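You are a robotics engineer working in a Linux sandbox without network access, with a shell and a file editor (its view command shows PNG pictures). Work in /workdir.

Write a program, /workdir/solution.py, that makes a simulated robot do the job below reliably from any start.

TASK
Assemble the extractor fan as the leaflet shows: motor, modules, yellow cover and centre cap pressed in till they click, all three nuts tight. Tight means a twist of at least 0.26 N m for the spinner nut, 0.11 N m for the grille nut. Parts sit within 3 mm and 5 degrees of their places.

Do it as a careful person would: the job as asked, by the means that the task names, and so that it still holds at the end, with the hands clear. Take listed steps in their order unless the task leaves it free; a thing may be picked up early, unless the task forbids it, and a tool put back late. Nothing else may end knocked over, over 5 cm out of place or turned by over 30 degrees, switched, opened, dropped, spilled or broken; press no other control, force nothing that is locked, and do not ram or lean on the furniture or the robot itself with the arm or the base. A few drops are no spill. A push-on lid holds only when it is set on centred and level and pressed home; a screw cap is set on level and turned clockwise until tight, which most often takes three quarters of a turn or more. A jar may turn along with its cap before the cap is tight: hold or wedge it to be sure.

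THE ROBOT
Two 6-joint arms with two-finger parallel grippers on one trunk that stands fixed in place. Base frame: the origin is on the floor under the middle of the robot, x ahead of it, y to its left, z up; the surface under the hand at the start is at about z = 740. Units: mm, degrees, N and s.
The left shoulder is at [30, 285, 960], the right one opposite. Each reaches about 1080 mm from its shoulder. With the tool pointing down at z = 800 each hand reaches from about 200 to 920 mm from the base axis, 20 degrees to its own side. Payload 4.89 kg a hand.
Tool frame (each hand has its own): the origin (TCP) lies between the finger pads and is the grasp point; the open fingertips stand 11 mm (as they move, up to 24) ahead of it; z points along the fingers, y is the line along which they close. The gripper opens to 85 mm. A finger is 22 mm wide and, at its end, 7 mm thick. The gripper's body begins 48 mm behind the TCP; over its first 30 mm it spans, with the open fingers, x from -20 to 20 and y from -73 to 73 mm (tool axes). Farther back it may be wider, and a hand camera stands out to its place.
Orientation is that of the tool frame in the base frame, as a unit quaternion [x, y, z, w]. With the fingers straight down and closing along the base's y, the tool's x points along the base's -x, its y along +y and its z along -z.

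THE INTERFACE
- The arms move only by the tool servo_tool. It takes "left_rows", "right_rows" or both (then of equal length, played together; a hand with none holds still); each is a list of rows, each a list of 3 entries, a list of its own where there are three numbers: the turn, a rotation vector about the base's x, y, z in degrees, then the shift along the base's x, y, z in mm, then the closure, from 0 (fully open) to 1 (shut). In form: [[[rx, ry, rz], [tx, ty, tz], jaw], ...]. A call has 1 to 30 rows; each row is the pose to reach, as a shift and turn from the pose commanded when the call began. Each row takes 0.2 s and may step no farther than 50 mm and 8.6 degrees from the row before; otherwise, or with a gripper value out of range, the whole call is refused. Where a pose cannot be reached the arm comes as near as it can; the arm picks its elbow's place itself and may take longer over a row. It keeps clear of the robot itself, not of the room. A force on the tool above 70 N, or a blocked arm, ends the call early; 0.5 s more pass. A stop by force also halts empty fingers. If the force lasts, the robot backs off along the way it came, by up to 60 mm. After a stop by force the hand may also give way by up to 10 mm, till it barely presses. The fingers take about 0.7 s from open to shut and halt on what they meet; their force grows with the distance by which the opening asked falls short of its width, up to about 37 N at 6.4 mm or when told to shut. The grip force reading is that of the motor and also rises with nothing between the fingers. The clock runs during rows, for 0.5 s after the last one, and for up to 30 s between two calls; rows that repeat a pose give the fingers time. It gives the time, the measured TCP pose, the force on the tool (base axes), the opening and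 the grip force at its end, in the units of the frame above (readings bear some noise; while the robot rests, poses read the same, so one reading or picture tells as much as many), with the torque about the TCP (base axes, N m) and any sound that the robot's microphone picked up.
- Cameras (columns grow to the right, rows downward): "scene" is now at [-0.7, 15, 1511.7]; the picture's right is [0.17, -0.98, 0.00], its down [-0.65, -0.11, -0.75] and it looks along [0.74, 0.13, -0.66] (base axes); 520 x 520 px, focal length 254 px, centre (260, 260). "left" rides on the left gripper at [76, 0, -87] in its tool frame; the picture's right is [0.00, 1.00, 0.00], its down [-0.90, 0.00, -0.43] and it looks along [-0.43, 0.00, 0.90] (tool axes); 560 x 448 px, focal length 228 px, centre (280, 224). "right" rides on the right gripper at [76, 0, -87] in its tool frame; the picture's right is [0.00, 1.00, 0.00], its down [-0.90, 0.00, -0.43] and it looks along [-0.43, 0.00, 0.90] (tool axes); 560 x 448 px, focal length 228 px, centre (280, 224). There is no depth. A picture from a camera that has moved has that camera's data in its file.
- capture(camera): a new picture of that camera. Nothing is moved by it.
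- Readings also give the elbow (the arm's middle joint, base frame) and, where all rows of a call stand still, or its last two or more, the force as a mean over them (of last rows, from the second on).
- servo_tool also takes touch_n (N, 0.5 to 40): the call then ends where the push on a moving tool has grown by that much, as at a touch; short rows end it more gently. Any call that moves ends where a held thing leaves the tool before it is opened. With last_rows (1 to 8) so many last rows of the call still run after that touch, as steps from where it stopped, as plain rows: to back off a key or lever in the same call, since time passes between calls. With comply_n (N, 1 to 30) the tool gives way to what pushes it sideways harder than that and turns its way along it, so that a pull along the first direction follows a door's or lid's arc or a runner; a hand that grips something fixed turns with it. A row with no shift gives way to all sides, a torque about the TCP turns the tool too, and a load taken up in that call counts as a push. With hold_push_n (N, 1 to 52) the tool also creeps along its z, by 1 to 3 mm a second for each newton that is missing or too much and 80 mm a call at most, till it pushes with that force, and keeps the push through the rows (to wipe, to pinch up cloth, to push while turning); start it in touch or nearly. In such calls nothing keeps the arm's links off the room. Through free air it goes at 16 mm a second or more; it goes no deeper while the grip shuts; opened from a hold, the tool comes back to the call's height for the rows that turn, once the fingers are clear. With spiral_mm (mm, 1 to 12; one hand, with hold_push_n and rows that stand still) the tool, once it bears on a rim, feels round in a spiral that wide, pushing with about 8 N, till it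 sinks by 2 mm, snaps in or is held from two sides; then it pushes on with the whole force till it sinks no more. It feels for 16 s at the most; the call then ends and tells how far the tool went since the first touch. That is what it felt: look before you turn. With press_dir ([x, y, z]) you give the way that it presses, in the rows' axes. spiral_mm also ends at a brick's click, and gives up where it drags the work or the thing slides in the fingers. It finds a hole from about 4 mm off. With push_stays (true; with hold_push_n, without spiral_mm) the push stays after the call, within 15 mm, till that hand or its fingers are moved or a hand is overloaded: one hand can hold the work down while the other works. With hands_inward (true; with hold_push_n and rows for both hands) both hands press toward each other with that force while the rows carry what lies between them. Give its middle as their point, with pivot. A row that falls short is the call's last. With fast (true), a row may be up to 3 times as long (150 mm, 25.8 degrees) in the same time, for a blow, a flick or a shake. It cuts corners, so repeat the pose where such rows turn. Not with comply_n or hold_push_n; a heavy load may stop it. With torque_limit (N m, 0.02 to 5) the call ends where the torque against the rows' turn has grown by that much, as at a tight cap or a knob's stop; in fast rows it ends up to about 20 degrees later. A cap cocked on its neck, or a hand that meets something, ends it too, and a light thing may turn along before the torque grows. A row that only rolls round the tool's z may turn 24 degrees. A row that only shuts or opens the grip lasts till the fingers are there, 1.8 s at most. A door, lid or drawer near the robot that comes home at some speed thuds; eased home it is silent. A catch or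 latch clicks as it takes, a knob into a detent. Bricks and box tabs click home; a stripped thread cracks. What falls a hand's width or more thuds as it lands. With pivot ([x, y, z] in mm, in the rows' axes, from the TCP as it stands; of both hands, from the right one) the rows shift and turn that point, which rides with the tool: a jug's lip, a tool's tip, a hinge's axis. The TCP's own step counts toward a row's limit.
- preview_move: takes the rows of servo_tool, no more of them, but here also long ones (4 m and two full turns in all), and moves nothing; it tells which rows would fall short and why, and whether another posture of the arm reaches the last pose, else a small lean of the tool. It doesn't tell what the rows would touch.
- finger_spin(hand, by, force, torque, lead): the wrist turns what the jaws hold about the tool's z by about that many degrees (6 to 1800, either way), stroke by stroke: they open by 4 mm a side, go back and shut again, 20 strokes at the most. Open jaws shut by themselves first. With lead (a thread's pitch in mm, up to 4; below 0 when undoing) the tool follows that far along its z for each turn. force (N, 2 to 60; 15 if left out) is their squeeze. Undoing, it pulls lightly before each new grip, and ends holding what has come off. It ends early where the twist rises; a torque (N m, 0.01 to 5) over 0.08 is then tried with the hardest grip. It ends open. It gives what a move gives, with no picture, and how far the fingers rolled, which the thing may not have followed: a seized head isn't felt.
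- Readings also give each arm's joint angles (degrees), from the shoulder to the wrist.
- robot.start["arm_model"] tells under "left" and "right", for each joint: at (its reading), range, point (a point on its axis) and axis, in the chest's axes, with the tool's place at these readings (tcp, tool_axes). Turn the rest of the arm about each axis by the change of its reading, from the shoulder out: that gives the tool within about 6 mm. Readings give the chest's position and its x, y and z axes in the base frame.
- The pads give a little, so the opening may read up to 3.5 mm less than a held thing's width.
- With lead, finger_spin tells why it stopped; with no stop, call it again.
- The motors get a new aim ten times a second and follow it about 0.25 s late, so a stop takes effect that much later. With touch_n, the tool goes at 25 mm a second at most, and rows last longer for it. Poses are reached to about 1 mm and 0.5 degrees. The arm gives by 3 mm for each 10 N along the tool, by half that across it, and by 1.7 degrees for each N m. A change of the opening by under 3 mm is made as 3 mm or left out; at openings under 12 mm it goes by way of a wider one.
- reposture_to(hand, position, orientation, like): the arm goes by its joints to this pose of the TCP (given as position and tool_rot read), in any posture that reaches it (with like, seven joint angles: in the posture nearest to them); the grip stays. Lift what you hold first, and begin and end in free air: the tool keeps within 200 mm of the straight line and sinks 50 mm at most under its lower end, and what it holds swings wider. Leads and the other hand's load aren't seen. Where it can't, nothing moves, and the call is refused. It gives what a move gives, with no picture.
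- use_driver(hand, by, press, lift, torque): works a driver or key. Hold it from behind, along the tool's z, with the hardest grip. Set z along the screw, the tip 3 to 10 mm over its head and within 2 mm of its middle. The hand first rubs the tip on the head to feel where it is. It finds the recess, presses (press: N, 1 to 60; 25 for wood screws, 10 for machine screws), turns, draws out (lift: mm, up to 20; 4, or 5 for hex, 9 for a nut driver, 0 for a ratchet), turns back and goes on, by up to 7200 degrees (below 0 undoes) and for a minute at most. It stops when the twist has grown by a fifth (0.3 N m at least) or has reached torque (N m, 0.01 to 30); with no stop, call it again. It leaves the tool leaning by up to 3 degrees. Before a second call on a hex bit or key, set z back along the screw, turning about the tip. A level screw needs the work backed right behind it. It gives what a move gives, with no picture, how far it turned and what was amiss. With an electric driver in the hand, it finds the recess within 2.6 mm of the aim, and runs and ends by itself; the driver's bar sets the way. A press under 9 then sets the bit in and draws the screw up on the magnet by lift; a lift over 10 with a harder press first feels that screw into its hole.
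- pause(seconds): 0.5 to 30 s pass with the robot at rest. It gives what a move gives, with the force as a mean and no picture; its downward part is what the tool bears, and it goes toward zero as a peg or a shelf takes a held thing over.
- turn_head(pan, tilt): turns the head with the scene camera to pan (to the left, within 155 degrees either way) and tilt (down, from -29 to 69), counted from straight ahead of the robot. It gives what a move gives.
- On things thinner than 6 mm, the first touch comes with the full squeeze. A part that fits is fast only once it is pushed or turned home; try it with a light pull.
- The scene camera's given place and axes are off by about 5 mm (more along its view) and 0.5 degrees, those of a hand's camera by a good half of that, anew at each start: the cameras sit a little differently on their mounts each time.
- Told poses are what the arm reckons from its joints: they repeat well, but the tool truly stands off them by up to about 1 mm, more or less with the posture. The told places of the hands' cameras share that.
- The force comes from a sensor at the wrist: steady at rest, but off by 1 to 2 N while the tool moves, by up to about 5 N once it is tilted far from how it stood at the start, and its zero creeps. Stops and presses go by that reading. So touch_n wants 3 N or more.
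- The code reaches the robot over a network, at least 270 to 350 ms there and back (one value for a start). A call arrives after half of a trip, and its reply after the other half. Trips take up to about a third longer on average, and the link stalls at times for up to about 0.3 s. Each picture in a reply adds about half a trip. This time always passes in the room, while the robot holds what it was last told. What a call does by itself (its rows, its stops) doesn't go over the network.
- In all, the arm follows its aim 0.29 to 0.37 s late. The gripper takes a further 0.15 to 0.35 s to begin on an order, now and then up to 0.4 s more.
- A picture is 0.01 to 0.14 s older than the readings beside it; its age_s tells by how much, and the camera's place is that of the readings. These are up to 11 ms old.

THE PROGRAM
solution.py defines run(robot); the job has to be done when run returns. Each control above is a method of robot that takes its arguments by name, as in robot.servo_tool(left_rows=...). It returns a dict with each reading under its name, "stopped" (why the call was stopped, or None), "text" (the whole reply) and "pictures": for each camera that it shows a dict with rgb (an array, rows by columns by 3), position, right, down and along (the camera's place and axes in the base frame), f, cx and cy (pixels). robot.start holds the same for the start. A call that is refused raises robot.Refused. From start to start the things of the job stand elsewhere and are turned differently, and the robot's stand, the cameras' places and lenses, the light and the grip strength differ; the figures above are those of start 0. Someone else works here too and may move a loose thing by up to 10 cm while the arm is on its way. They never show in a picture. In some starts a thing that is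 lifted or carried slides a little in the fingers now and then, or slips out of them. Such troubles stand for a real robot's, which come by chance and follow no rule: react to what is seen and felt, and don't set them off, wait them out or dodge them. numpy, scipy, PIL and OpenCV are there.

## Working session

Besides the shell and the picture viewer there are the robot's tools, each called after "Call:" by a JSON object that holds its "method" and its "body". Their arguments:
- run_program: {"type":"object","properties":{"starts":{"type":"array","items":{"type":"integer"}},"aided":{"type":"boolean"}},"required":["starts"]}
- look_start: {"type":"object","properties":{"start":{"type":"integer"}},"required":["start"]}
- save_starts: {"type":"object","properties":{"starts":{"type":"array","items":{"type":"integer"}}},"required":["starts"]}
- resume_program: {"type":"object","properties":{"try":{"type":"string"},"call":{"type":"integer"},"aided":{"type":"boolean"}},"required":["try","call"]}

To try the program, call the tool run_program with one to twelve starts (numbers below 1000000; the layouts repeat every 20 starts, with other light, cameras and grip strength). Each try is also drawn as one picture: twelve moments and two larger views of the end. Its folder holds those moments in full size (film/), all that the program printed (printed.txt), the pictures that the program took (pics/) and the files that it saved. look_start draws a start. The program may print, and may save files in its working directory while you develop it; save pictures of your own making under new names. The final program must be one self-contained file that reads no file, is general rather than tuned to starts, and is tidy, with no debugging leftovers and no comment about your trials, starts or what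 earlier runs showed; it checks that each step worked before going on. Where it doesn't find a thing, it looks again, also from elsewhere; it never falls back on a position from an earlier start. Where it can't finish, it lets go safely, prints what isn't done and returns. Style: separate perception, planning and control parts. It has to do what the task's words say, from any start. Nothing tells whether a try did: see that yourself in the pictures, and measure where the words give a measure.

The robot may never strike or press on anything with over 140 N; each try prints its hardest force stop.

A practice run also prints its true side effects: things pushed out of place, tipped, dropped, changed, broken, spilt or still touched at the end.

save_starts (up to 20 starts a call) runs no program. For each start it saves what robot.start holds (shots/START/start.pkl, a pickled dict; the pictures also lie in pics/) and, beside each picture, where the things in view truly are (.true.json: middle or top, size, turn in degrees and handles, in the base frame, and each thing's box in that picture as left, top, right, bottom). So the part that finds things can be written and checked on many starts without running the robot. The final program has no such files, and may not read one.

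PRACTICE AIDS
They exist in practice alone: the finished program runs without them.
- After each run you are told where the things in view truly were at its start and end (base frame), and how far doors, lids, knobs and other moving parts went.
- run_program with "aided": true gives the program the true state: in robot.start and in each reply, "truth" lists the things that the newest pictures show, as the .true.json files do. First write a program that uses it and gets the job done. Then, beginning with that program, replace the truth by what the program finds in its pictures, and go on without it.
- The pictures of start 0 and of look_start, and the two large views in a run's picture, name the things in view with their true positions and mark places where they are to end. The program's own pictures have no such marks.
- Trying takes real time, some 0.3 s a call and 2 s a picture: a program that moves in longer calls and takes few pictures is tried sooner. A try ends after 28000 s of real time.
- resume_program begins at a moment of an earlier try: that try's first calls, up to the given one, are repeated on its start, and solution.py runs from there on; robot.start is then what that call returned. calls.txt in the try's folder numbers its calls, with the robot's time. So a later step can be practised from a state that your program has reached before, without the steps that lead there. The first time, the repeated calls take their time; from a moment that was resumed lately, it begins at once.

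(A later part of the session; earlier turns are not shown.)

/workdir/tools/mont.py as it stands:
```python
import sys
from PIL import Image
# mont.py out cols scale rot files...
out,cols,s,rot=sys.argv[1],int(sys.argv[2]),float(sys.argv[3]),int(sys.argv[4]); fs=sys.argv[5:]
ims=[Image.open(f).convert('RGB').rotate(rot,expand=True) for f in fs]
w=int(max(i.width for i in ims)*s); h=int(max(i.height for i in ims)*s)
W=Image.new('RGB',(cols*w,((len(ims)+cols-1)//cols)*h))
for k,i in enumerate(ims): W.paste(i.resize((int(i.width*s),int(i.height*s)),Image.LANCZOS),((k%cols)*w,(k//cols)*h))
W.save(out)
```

```bash
cd /workdir; cut -c1-185 runs/013_start3/printed.txt | sed 's/ T=\[[^]]*\]//'
```

```text
t=274.6 grip p=[581.0, 46.6, 859.3] yaw=-167.0 F=[0.3, -1.2, 0.4] gap=21.8 gf=33.1 
t=279.5 roll p=[580.5, 46.3, 858.9] yaw=3.2 F=[0.1, -0.1, 1.3] gap=21.4 gf=32.8 
t=281.1 grip p=[580.3, 46.2, 859.0] yaw=3.0 F=[0.1, 0.1, 1.1] gap=31.6 gf=0.1 
    fine [-0.7  0.6 -0.1] [ 0.5  0.5 -0. ] [-0.11 -0.01 -0.09]
t=292.9 grip p=[606.4, -268.5, 779.5] yaw=11.1 F=[-0.2, -0.3, 0.7] gap=21.8 gf=32.8 
t=295.1 lifted p=[605.7, -269.5, 904.8] yaw=11.1 F=[0.2, -0.5, -0.2] gap=21.8 gf=32.8 
    TRUE humidity sensor [606.0, -269.0, 881.0] -79.0 0 [869.0, 893.0] {}
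    TRUE humidity sensor [608.0, -37.0, 881.0] -116.0 0 [869.0, 893.0] {}
    fine [-0.1 -0.7  0.4] [-0.1  0.5 -0.8] [0.08 0.33 0.35]
t=304.6 {'touch_n': 4} p=[607.9, -37.6, 845.0] yaw=-25.7 F=[-0.2, -0.1, 0.8] gap=21.8 gf=32.5 ["stopped in row 7 (right hand): the force on the tool changed by as 
    TRUE humidity sensor [608.0, -38.0, 821.0] -115.0 0 [809.0, 834.0] {}
    depth left 5.494298530760972
t=306.6 {'hold_push_n': 8} p=[608.3, -37.6, 842.7] yaw=-25.7 F=[-2.5, -1.3, 9.3] gap=21.8 gf=32.8 
    TRUE humidity sensor [608.0, -38.0, 819.0] -115.0 0 [807.0, 831.0] {}
    depth left 3.194298530761017
t=308.6 {'hold_push_n': 16} p=[608.5, -37.6, 842.6] yaw=-25.7 F=[-3.5, -2.3, 15.9] gap=21.8 gf=32.8 
    TRUE humidity sensor [608.0, -38.0, 819.0] -115.0 0 [807.0, 831.0] {}
    depth left 3.0942985307609945
t=311.4 grip p=[608.6, -37.7, 842.8] yaw=-25.7 F=[-0.5, -0.4, 0.3] gap=30.0 gf=0.0 
t=314.3 grip p=[608.2, -37.1, 855.2] yaw=-25.7 F=[-0.3, -0.5, 4.6] gap=0.0 gf=27.5 
t=315.9 {'hold_push_n': 10} p=[608.1, -37.1, 855.1] yaw=-25.7 F=[-2.0, -1.3, 10.0] gap=0.0 gf=22.1 
    TRUE humidity sensor [613.0, -29.0, 819.0] -114.0 1 [807.0, 831.0] {}
t=317.5 {'hold_push_n': 20} p=[608.0, -37.2, 853.9] yaw=-25.7 F=[-3.7, -1.9, 18.1] gap=0.0 gf=23.2 ['heard: snap']
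    TRUE humidity sensor [613.0, -29.0, 818.0] -114.0 0 [806.0, 830.0] {}
t=319.1 {'hold_push_n': 30} p=[608.0, -37.2, 853.8] yaw=-25.7 F=[-7.0, -4.4, 29.5] gap=0.0 gf=23.2 
    TRUE humidity sensor [613.0, -29.0, 818.0] -114.0 0 [806.0, 830.0] {}
t=320.7 {'hold_push_n': 40} p=[608.1, -37.1, 853.7] yaw=-25.7 F=[-10.0, -5.5, 40.4] gap=0.0 gf=23.0 
    TRUE humidity sensor [613.0, -29.0, 818.0] -114.0 0 [806.0, 830.0] {}
    TRUE humidity sensor [613.0, -29.0, 818.0] -114.0 0 [806.0, 830.0] {}
    TRUE fan housing [583.0, 55.0, 802.0] -24.0 0 [740.0, 864.0] {}
    local 61.6 -64.5
    fine [ 0.   0.1 -0.1] [ 0.   0.1 -0. ] [0.09 0.24 0.06]
t=333.2 grip p=[600.9, -209.9, 779.5] yaw=-91.9 F=[0.1, -0.3, 0.8] gap=21.8 gf=32.4 
t=335.4 lifted p=[601.1, -210.0, 904.9] yaw=-91.9 F=[-0.4, 0.1, 0.1] gap=21.8 gf=33.0 
    TRUE timer module [601.0, -210.0, 881.0] -92.0 0 [869.0, 893.0] {}
t=339.0  p=[547.2, -84.3, 905.0] yaw=-153.8 F=[-0.1, -0.4, -0.4] gap=21.8 gf=32.5 ['right hand out of reach, approached as far as the arm can: row 9 (row 9: joint
    TRUE timer module [547.0, -85.0, 882.0] -154.0 1 [870.0, 894.0] {}
t=341.0  p=[547.4, -84.4, 904.2] yaw=-153.7 F=[0.1, -0.5, 0.1] gap=21.8 gf=33.1 ['right hand out of reach, approached as far as the arm can: row 1 (row 1: joint 6 at
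t=342.2  p=[547.4, -84.4, 904.1] yaw=-154.2 F=[-0.2, -0.3, 0.3] gap=21.8 gf=32.9 ['right hand out of reach, approached as far as the arm can: row 1 (row 1: joint 6 
    fine [  44.2 -102.7   52.7] [  44.2 -102.7   52.6] [ 0.46 -0.1  49.77]
t=345.5 {'touch_n': 4} p=[543.1, -75.0, 896.9] yaw=-153.2 F=[0.0, 0.0, 0.3] gap=21.8 gf=33.0 ['right hand out of reach, approached as far as the arm can: row 11 (ro
t=348.6 {'touch_n': 4} p=[539.1, -66.0, 889.2] yaw=-152.7 F=[0.0, -0.3, 0.1] gap=21.8 gf=32.7 ['right hand out of reach, approached as far as the arm can: row 10 (ro
t=351.4 {'touch_n': 4} p=[536.2, -59.5, 883.9] yaw=-151.8 F=[-0.1, -0.7, 1.0] gap=21.8 gf=32.5 ['right hand out of reach, approached as far as the arm can: row 9 (r
t=354.0 {'touch_n': 4} p=[534.4, -53.1, 878.9] yaw=-151.2 F=[0.0, 0.0, 0.9] gap=21.8 gf=32.7 ['right hand out of reach, approached as far as the arm can: row 8 (row
t=356.6 {'touch_n': 4} p=[531.2, -46.7, 874.1] yaw=-150.7 F=[-0.3, -0.4, 0.6] gap=21.8 gf=32.8 ['right hand out of reach, approached as far as the arm can: row 8 (r
t=359.0 {'touch_n': 4} p=[529.1, -41.9, 869.0] yaw=-150.2 F=[0.0, 0.3, 0.8] gap=21.8 gf=32.5 ['right hand out of reach, approached as far as the arm can: row 7 (row 
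t=361.4 {'touch_n': 4} p=[527.0, -37.4, 866.6] yaw=-149.7 F=[0.7, -0.1, 1.1] gap=21.8 gf=32.9 ['right hand out of reach, approached as far as the arm can: row 6 (row
t=363.6 {'touch_n': 4} p=[525.7, -33.4, 862.8] yaw=-149.7 F=[-0.4, -0.6, 1.1] gap=21.8 gf=32.7 ['right hand out of reach, approached as far as the arm can: row 6 
t=365.8 {'touch_n': 4} p=[523.7, -29.8, 859.6] yaw=-149.2 F=[0.2, 0.5, 0.3] gap=21.8 gf=32.7 ['right hand out of reach, approached as far as the arm can: row 6 (row
t=367.8 {'touch_n': 4} p=[522.6, -26.8, 857.8] yaw=-148.7 F=[0.2, -0.3, 0.5] gap=21.8 gf=32.6 ['right hand out of reach, approached as far as the arm can: row 5 (r
t=369.9 {'touch_n': 4} p=[521.7, -23.5, 854.7] yaw=-148.7 F=[0.4, -1.0, 0.2] gap=21.8 gf=33.1 ['right hand out of reach, approached as far as the arm can: row 5 (ro
t=371.9 {'touch_n': 4} p=[520.7, -20.7, 852.5] yaw=-148.2 F=[0.3, -0.9, 0.4] gap=21.8 gf=32.1 ['right hand out of reach, approached as far as the arm can: row 5 (row
t=373.7 {'touch_n': 4} p=[519.5, -19.0, 851.8] yaw=-148.2 F=[-0.5, 0.0, 0.4] gap=21.8 gf=33.1 ['right hand out of reach, approached as far as the arm can: row 4 (r
t=375.6 {'touch_n': 4} p=[519.4, -16.4, 849.7] yaw=-148.2 F=[-0.6, 0.5, 0.4] gap=21.8 gf=32.4 ['right hand out of reach, approached as far as the arm can: row 4 (ro
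    TRUE timer module [518.0, -16.0, 826.0] -148.0 3 [813.0, 839.0] {}
    depth left 10.194298530761017
t=377.6 {'hold_push_n': 8} p=[519.5, -16.3, 846.9] yaw=-148.2 F=[-2.6, -1.2, 8.2] gap=21.8 gf=33.2 
    TRUE timer module [519.0, -16.0, 823.0] -148.0 3 [811.0, 836.0] {}
    depth left 7.394298530760949
t=379.6 {'hold_push_n': 16} p=[519.6, -16.2, 846.8] yaw=-148.2 F=[-3.9, -2.3, 15.3] gap=21.8 gf=33.3 
    TRUE timer module [519.0, -16.0, 823.0] -148.0 3 [811.0, 836.0] {}
    depth left 7.294298530760926
t=382.4 grip p=[519.8, -16.2, 846.9] yaw=-148.2 F=[-0.2, -0.6, 1.1] gap=30.0 gf=0.4 
t=385.5 grip p=[519.2, -16.7, 855.2] yaw=-147.7 F=[0.9, -1.0, 2.5] gap=23.0 gf=32.5 
t=387.1 {'hold_push_n': 10} p=[519.1, -16.6, 855.2] yaw=-147.7 F=[-1.0, -3.7, 10.4] gap=23.0 gf=32.8 
    TRUE timer module [512.0, -18.0, 821.0] -145.0 24 [802.0, 841.0] {}
t=388.7 {'hold_push_n': 20} p=[519.5, -16.4, 855.0] yaw=-147.7 F=[-0.3, -2.6, 18.8] gap=23.0 gf=32.9 
    TRUE timer module [512.0, -18.0, 821.0] -146.0 23 [802.0, 841.0] {}
t=390.4 {'hold_push_n': 30} p=[521.2, -15.2, 853.2] yaw=-148.0 F=[1.0, -1.4, 26.9] gap=22.2 gf=32.6 
    TRUE timer module [512.0, -17.0, 822.0] -150.0 17 [804.0, 840.0] {}
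t=392.0 {'hold_push_n': 40} p=[521.4, -13.5, 848.3] yaw=-147.8 F=[1.6, 0.6, 33.0] gap=22.2 gf=32.7 
    TRUE timer module [513.0, -17.0, 822.0] -149.0 11 [806.0, 838.0] {}
    TRUE timer module [510.0, -19.0, 885.0] -149.0 11 [869.0, 901.0] {}
    TRUE fan housing [583.0, 55.0, 802.0] -25.0 0 [740.0, 864.0] {}
    local -34.9 -97.9
    fine [-0.2 -0.7  0.2] [0.  0.5 0.3] [ 0.   -0.11 -0.34]
t=405.7 grip p=[586.0, -359.5, 787.0] yaw=-0.3 F=[0.5, -0.5, 2.0] gap=21.8 gf=32.6 
t=407.7 lifted p=[586.2, -360.3, 904.5] yaw=0.2 F=[-0.1, -0.6, 0.1] gap=21.8 gf=32.9 
    TRUE motor capacitor [586.0, -360.0, 877.0] -91.0 1 [861.0, 893.0] {}
    TRUE motor capacitor [666.0, 86.0, 878.0] -69.0 1 [862.0, 894.0] {}
    fine [0.4 0.6 0.3] [ 0.5 -0.6 -0.7] [0.14 0.49 0.26]
t=418.0 {'touch_n': 4} p=[661.9, 120.0, 858.5] yaw=22.3 F=[0.1, 0.4, 1.0] gap=21.8 gf=32.4 ["stopped in row 6 (right hand): the force on the tool changed by as much
    TRUE motor capacitor [662.0, 120.0, 832.0] -69.0 2 [815.0, 848.0] {}
    depth left 11.994298530760972
t=420.0 {'hold_push_n': 8} p=[661.5, 119.6, 854.6] yaw=22.3 F=[1.7, 1.8, 1.8] gap=21.8 gf=33.4 
    TRUE motor capacitor [662.0, 120.0, 828.0] -69.0 2 [811.0, 844.0] {}
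    depth left 8.094298530760994
t=422.1 {'hold_push_n': 16} p=[661.8, 120.0, 849.1] yaw=22.3 F=[-1.0, -1.0, 15.3] gap=21.8 gf=32.7 
    TRUE motor capacitor [662.0, 120.0, 822.0] -69.0 2 [806.0, 838.0] {}
    depth left 2.5942985307609945
t=425.0 grip p=[661.8, 119.9, 849.2] yaw=22.4 F=[0.8, -0.1, 1.2] gap=30.4 gf=0.0 
t=428.1 grip p=[661.4, 119.4, 861.8] yaw=22.3 F=[-0.7, -0.3, 4.1] gap=0.0 gf=22.7 
t=429.8 {'hold_push_n': 10} p=[661.3, 119.5, 861.8] yaw=22.3 F=[-2.1, -1.7, 10.6] gap=0.0 gf=23.0 
    TRUE motor capacitor [661.0, 120.0, 822.0] -70.0 0 [806.0, 838.0] {}
t=431.4 {'hold_push_n': 20} p=[661.3, 119.5, 861.7] yaw=22.3 F=[-4.2, -3.2, 19.9] gap=0.0 gf=23.1 
    TRUE motor capacitor [661.0, 120.0, 822.0] -70.0 0 [806.0, 838.0] {}
t=433.0 {'hold_push_n': 30} p=[661.2, 119.5, 861.7] yaw=22.3 F=[-6.0, -4.9, 29.1] gap=0.0 gf=23.2 
    TRUE motor capacitor [661.0, 120.0, 822.0] -70.0 0 [806.0, 838.0] {}
t=434.6 {'hold_push_n': 40} p=[661.3, 119.6, 861.6] yaw=22.4 F=[-8.0, -6.7, 40.3] gap=0.0 gf=23.4 
    TRUE motor capacitor [661.0, 120.0, 822.0] -69.0 0 [806.0, 838.0] {}
t=436.1  p=[661.4, 119.5, 904.1] yaw=22.3 F=[-0.8, 0.3, 0.6] gap=0.0 gf=26.8 ['stopped in row 2 (right hand): the held thing left the tool; the commanded pose is
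    TRUE motor capacitor [661.0, 120.0, 822.0] -70.0 0 [806.0, 838.0] {}
    TRUE fan housing [583.0, 79.0, 802.0] -18.0 0 [740.0, 864.0] {}
    local 61.5 63.1
    fine [ 0.3 -0.1 -0.2] [ 0.1  0.  -0.1] [-0.   -0.16 -0.11]
t=447.4 grip p=[526.1, -223.0, 776.0] yaw=-92.1 F=[1.1, 0.3, 1.2] gap=20.7 gf=33.1 
t=449.6 lifted p=[525.2, -223.1, 905.5] yaw=-92.1 F=[-0.2, -0.3, 0.6] gap=20.7 gf=32.7 
    TRUE terminal cover [525.0, -223.0, 882.0] -92.0 0 [873.0, 891.0] {}
t=453.0  p=[545.8, -18.4, 905.2] yaw=-148.2 F=[-0.1, -1.0, 1.0] gap=20.7 gf=33.0 ['right hand out of reach, approached as far as the arm can: row 8 (row 8: joint 6
    TRUE terminal cover [546.0, -18.0, 882.0] -148.0 1 [873.0, 890.0] {}
t=455.0  p=[547.3, -18.8, 904.1] yaw=-148.1 F=[0.7, 0.0, 1.2] gap=20.7 gf=32.7 ['right hand out of reach, approached as far as the arm can: row 1 (row 1: joint 6 at i
t=456.2  p=[547.9, -17.7, 904.2] yaw=-148.1 F=[0.5, -0.1, 1.0] gap=20.7 gf=32.5 ['right hand out of reach, approached as far as the arm can: row 1 (row 1: joint 6 at
    fine [ -14.5 -178.3   50. ] [ -13.9 -177.2   50.1] [ 0.45 -0.19 49.94]
t=459.8 {'touch_n': 4} p=[549.8, -2.7, 896.9] yaw=-147.6 F=[0.1, -0.9, 0.9] gap=20.7 gf=32.9 ['right hand out of reach, approached as far as the arm can: row 13 (row
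t=463.5 {'touch_n': 4} p=[552.4, 11.3, 891.1] yaw=-146.6 F=[0.2, -0.5, 0.8] gap=20.7 gf=32.6 ['right hand out of reach, approached as far as the arm can: row 13 (ro
t=466.9 {'touch_n': 4} p=[554.0, 24.8, 885.1] yaw=-145.6 F=[0.2, -1.4, 0.5] gap=20.7 gf=32.6 ['right hand out of reach, approached as far as the arm can: row 12 (row
t=470.1 {'touch_n': 4} p=[556.3, 36.5, 879.6] yaw=-145.1 F=[-0.2, -0.3, 0.6] gap=20.7 gf=33.1 ['right hand out of reach, approached as far as the arm can: row 11 (r
t=473.6 {'touch_n': 4} p=[558.1, 48.6, 874.5] yaw=-144.1 F=[-0.3, -0.6, 1.4] gap=20.7 gf=32.8 ['right hand out of reach, approached as far as the arm can: row 11 (r
    TRUE terminal cover [558.0, 49.0, 851.0] -144.0 2 [842.0, 860.0] {}
    depth left 38.44563995626628
t=475.6 {'hold_push_n': 8} p=[558.2, 48.3, 874.4] yaw=-144.1 F=[-2.0, -2.5, 7.4] gap=20.7 gf=32.8 
    TRUE terminal cover [558.0, 49.0, 851.0] -144.0 2 [842.0, 860.0] {}
    depth left 38.345639956266254
t=477.6 {'hold_push_n': 16} p=[558.3, 48.3, 872.4] yaw=-144.1 F=[-3.3, -4.9, 14.0] gap=20.7 gf=33.1 
    TRUE terminal cover [558.0, 49.0, 849.0] -144.0 4 [839.0, 860.0] {}
    depth left 36.345639956266254
t=480.9 grip p=[558.3, 48.2, 872.4] yaw=-144.0 F=[0.5, -0.6, 1.5] gap=28.9 gf=0.0 
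t=483.7 grip p=[560.6, 46.7, 856.3] yaw=-144.1 F=[0.2, -7.1, 21.5] gap=20.7 gf=32.9 
t=485.3 {'hold_push_n': 10} p=[559.7, 47.3, 856.6] yaw=-144.1 F=[2.6, -2.9, 8.4] gap=20.7 gf=32.6 
    TRUE terminal cover [559.0, 47.0, 841.0] -144.0 3 [832.0, 850.0] {}
t=486.9 {'hold_push_n': 20} p=[559.6, 47.4, 856.4] yaw=-144.1 F=[0.6, -4.0, 18.9] gap=20.7 gf=33.0 
    TRUE terminal cover [559.0, 47.0, 841.0] -144.0 3 [832.0, 850.0] {}
t=488.6 {'hold_push_n': 30} p=[559.6, 47.5, 856.3] yaw=-144.1 F=[-1.7, -5.3, 29.5] gap=20.7 gf=32.4 
    TRUE terminal cover [559.0, 47.0, 841.0] -144.0 2 [832.0, 850.0] {}
t=490.2 {'hold_push_n': 40} p=[559.6, 47.6, 856.2] yaw=-144.1 F=[-3.6, -6.1, 40.3] gap=20.7 gf=32.9 
    TRUE terminal cover [559.0, 47.0, 841.0] -144.0 2 [832.0, 850.0] {}
    TRUE terminal cover [557.0, 48.0, 892.0] -144.0 3 [882.0, 901.0] {}
    TRUE fan housing [583.0, 80.0, 802.0] -18.0 0 [740.0, 864.0] {}
    local -14.8 -38.5
```

```bash
cd /workdir
ls runs/013_start3/film; python3 tools/mont.py tmp/a.png 3 1.0 180 runs/013_start3/{timer_after,capa_lift,capa_over}.png
```

```text
00_270s.png
01_285s.png
02_301s.png
03_317s.png
04_335s.png
05_354s.png
06_394s.png
07_414s.png
08_436s.png
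09_460s.png
10_485s.png
11_492s.png
```

View /workdir/tmp/a.png

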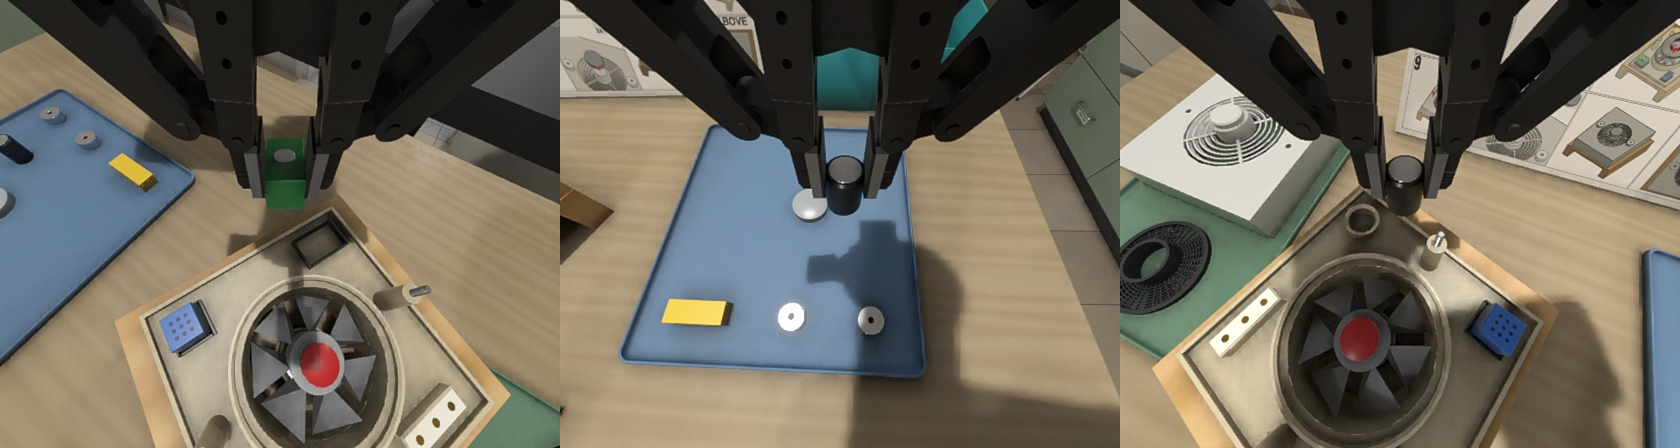

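```bash
cd /workdir; ls; cat dev/base.py
```

```text
dev
pics
runs
shots
solution.py
start0
tmp
tools
import numpy as np, pickle, json
from scipy.spatial.transform import Rotation as Rot
from PIL import Image
CAM_P=np.array([76,0,-87.]); 
STD=('t:','left_','right_','chest','head pan','left joints','right joints','truth','pictures')
def down(yaw=0,pitch=0):
    return Rot.from_euler('z',yaw,degrees=True)*Rot.from_euler('y',-pitch,degrees=True)*Rot.from_quat([0,1,0,0])
def tip(w): return 11+np.sqrt(57.3**2-(w/2-5.2)**2)-43.5
def jaw_for(w): return float(np.clip(1-w/85,0,1))
def wrap(a,m=360): return (a+m/2)%m-m/2
class Arm:
    def __init__(s,robot,hand):
        s.r=robot; s.h=hand; s.take(robot.start); s.jaw=jaw_for(s.gap) if robot.start[hand+'_finger_force']<8 else 1.0
    def take(s,rep):
        s.rep=rep
        s.p=np.array(rep[s.h+'_position'],float); s.R=Rot.from_quat(rep[s.h+'_tool_rot'])
        s.gap=rep[s.h+'_finger_gap']; s.F=np.array(rep[s.h+'_ft_force']); s.T=np.array(rep[s.h+'_ft_torque'])
        return rep
    def log(s,tag):
        rep=s.rep
        ex=[l for l in rep['text'].split('\n') if not l.startswith(STD)]
        x=s.R.apply([-1,0,0])
        print(f"t={rep['t']} {tag} p={s.p.tolist()} yaw={np.degrees(np.arctan2(x[1],x[0])):.1f} F={s.F.tolist()} T={s.T.tolist()} gap={s.gap} gf={rep[s.h+'_finger_force']}",ex or '')
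    def servo(s,rows,tag='',**k):
        rep=s.take(s.r.servo_tool(**{s.h+'_rows':rows},**k))
        if k or rep['stopped'] or tag or any(not l.startswith(STD) for l in rep['text'].split('\n')): s.log(tag+str(k or ''))
        return rep
    def move(s,p=None,R=None,jaw=None,step=35,rstep=8,hold=0,**k):
        p=s.p if p is None else np.array(p,float); R=s.R if R is None else R
        if jaw is not None: s.jaw=jaw
        while True:
            dp=p-s.p; rv=(R*s.R.inv()).as_rotvec(degrees=True)
            n=max(1,int(np.ceil(max(np.linalg.norm(dp)/step,np.linalg.norm(rv)/rstep))))
            m=min(n,30-hold)
            rows=[[(rv*i/n).tolist(),(dp*i/n).tolist(),s.jaw] for i in range(1,m+1)]
            if m==n: rows+= [rows[-1]]*hold
            rep=s.servo(rows,**k)
            if m==n or rep['stopped']: return rep
    def fine(s,p,R,**k):
        s.move(p,R,hold=1,**k); e=s.p-p
        s.move(p,R,hold=1); print('    fine',e.round(1),(s.p-p).round(1),(s.R*R.inv()).as_rotvec(degrees=True).round(2))
    def grip(s,jaw,tag='grip'):
        s.jaw=jaw; return s.servo([[[0,0,0],[0,0,0],jaw]],tag=tag)
    def push(s,f,n=5,**k):
        return s.servo([[[0,0,0],[0,0,0],s.jaw]]*n,hold_push_n=f,**k)
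    def spin(s,**k):
        rep=s.take(s.r.finger_spin(hand=s.h,**k)); s.log('spin'+str(k)); s.jaw=jaw_for(s.gap); return rep
    def cam_to(s,c,R,**k):
        return s.move(np.array(c)-R.apply(CAM_P),R,**k)
    def snap(s,name):
        rep=s.r.capture(camera=s.h); P=rep['pictures'][s.h]
        pickle.dump(dict(pic=P,p=s.p,q=s.R.as_quat(),truth=rep.get('truth'),gap=s.gap),open(name+'.pkl','wb'))
        Image.fromarray(P['rgb']).save(name+'.png')
        return rep
def truth(rep,name):
    return [x for x in rep['truth'] if x['name']==name]
def show(rep,*names):
    for n in names:
        for t in truth(rep,n): print('    TRUE',n,t['centre'],t.get('yaw'),t.get('tilt'),t.get('foot_top_z'),{k:v for k,v in t.items() if k not in('name','centre','size','yaw','tilt','foot_top_z','box')})
def hxy(H,x,y):
    a=np.radians(H['yaw']); return np.array(H['centre'][:2])+[x*np.cos(a)-y*np.sin(a),x*np.sin(a)+y*np.cos(a)]
def pick(A,t,w,ztip,yaw,tag,carry=905):
    xy=t['centre'][:2]; R=down(yaw)
    A.move([*A.p[:2],max(A.p[2],carry)])
    A.move([*xy,carry],R,jaw=jaw_for(w+20))
    A.fine([*xy,ztip+tip(w)],R)
    A.grip(1.0)
    A.move([*xy,carry],R,step=25,tag='lifted')
    show(A.snap(tag+'_lift'),t['name'])
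def roll(A,deg,dz=0,step=24,tail=0,**k):
    n=int(np.ceil(abs(deg)/step)); z=A.R.apply([0,0,1.])
    rows=[[(z*deg*i/n).tolist(),(z*dz*i/n).tolist(),A.jaw] for i in range(1,n+1)]
    return A.servo(rows+[rows[-1]]*tail,tag='roll',**k)
def yaws(rep,*names):
    print('      ',[(t['name'].split()[-1],t['centre'],t['yaw'],t['tilt']) for n in names for t in truth(rep,n)])
def resume(robot):
    rep=robot.pause(seconds=0.5); robot.start=dict(robot.start,**{k:v for k,v in rep.items() if k not in('pictures',)})
```

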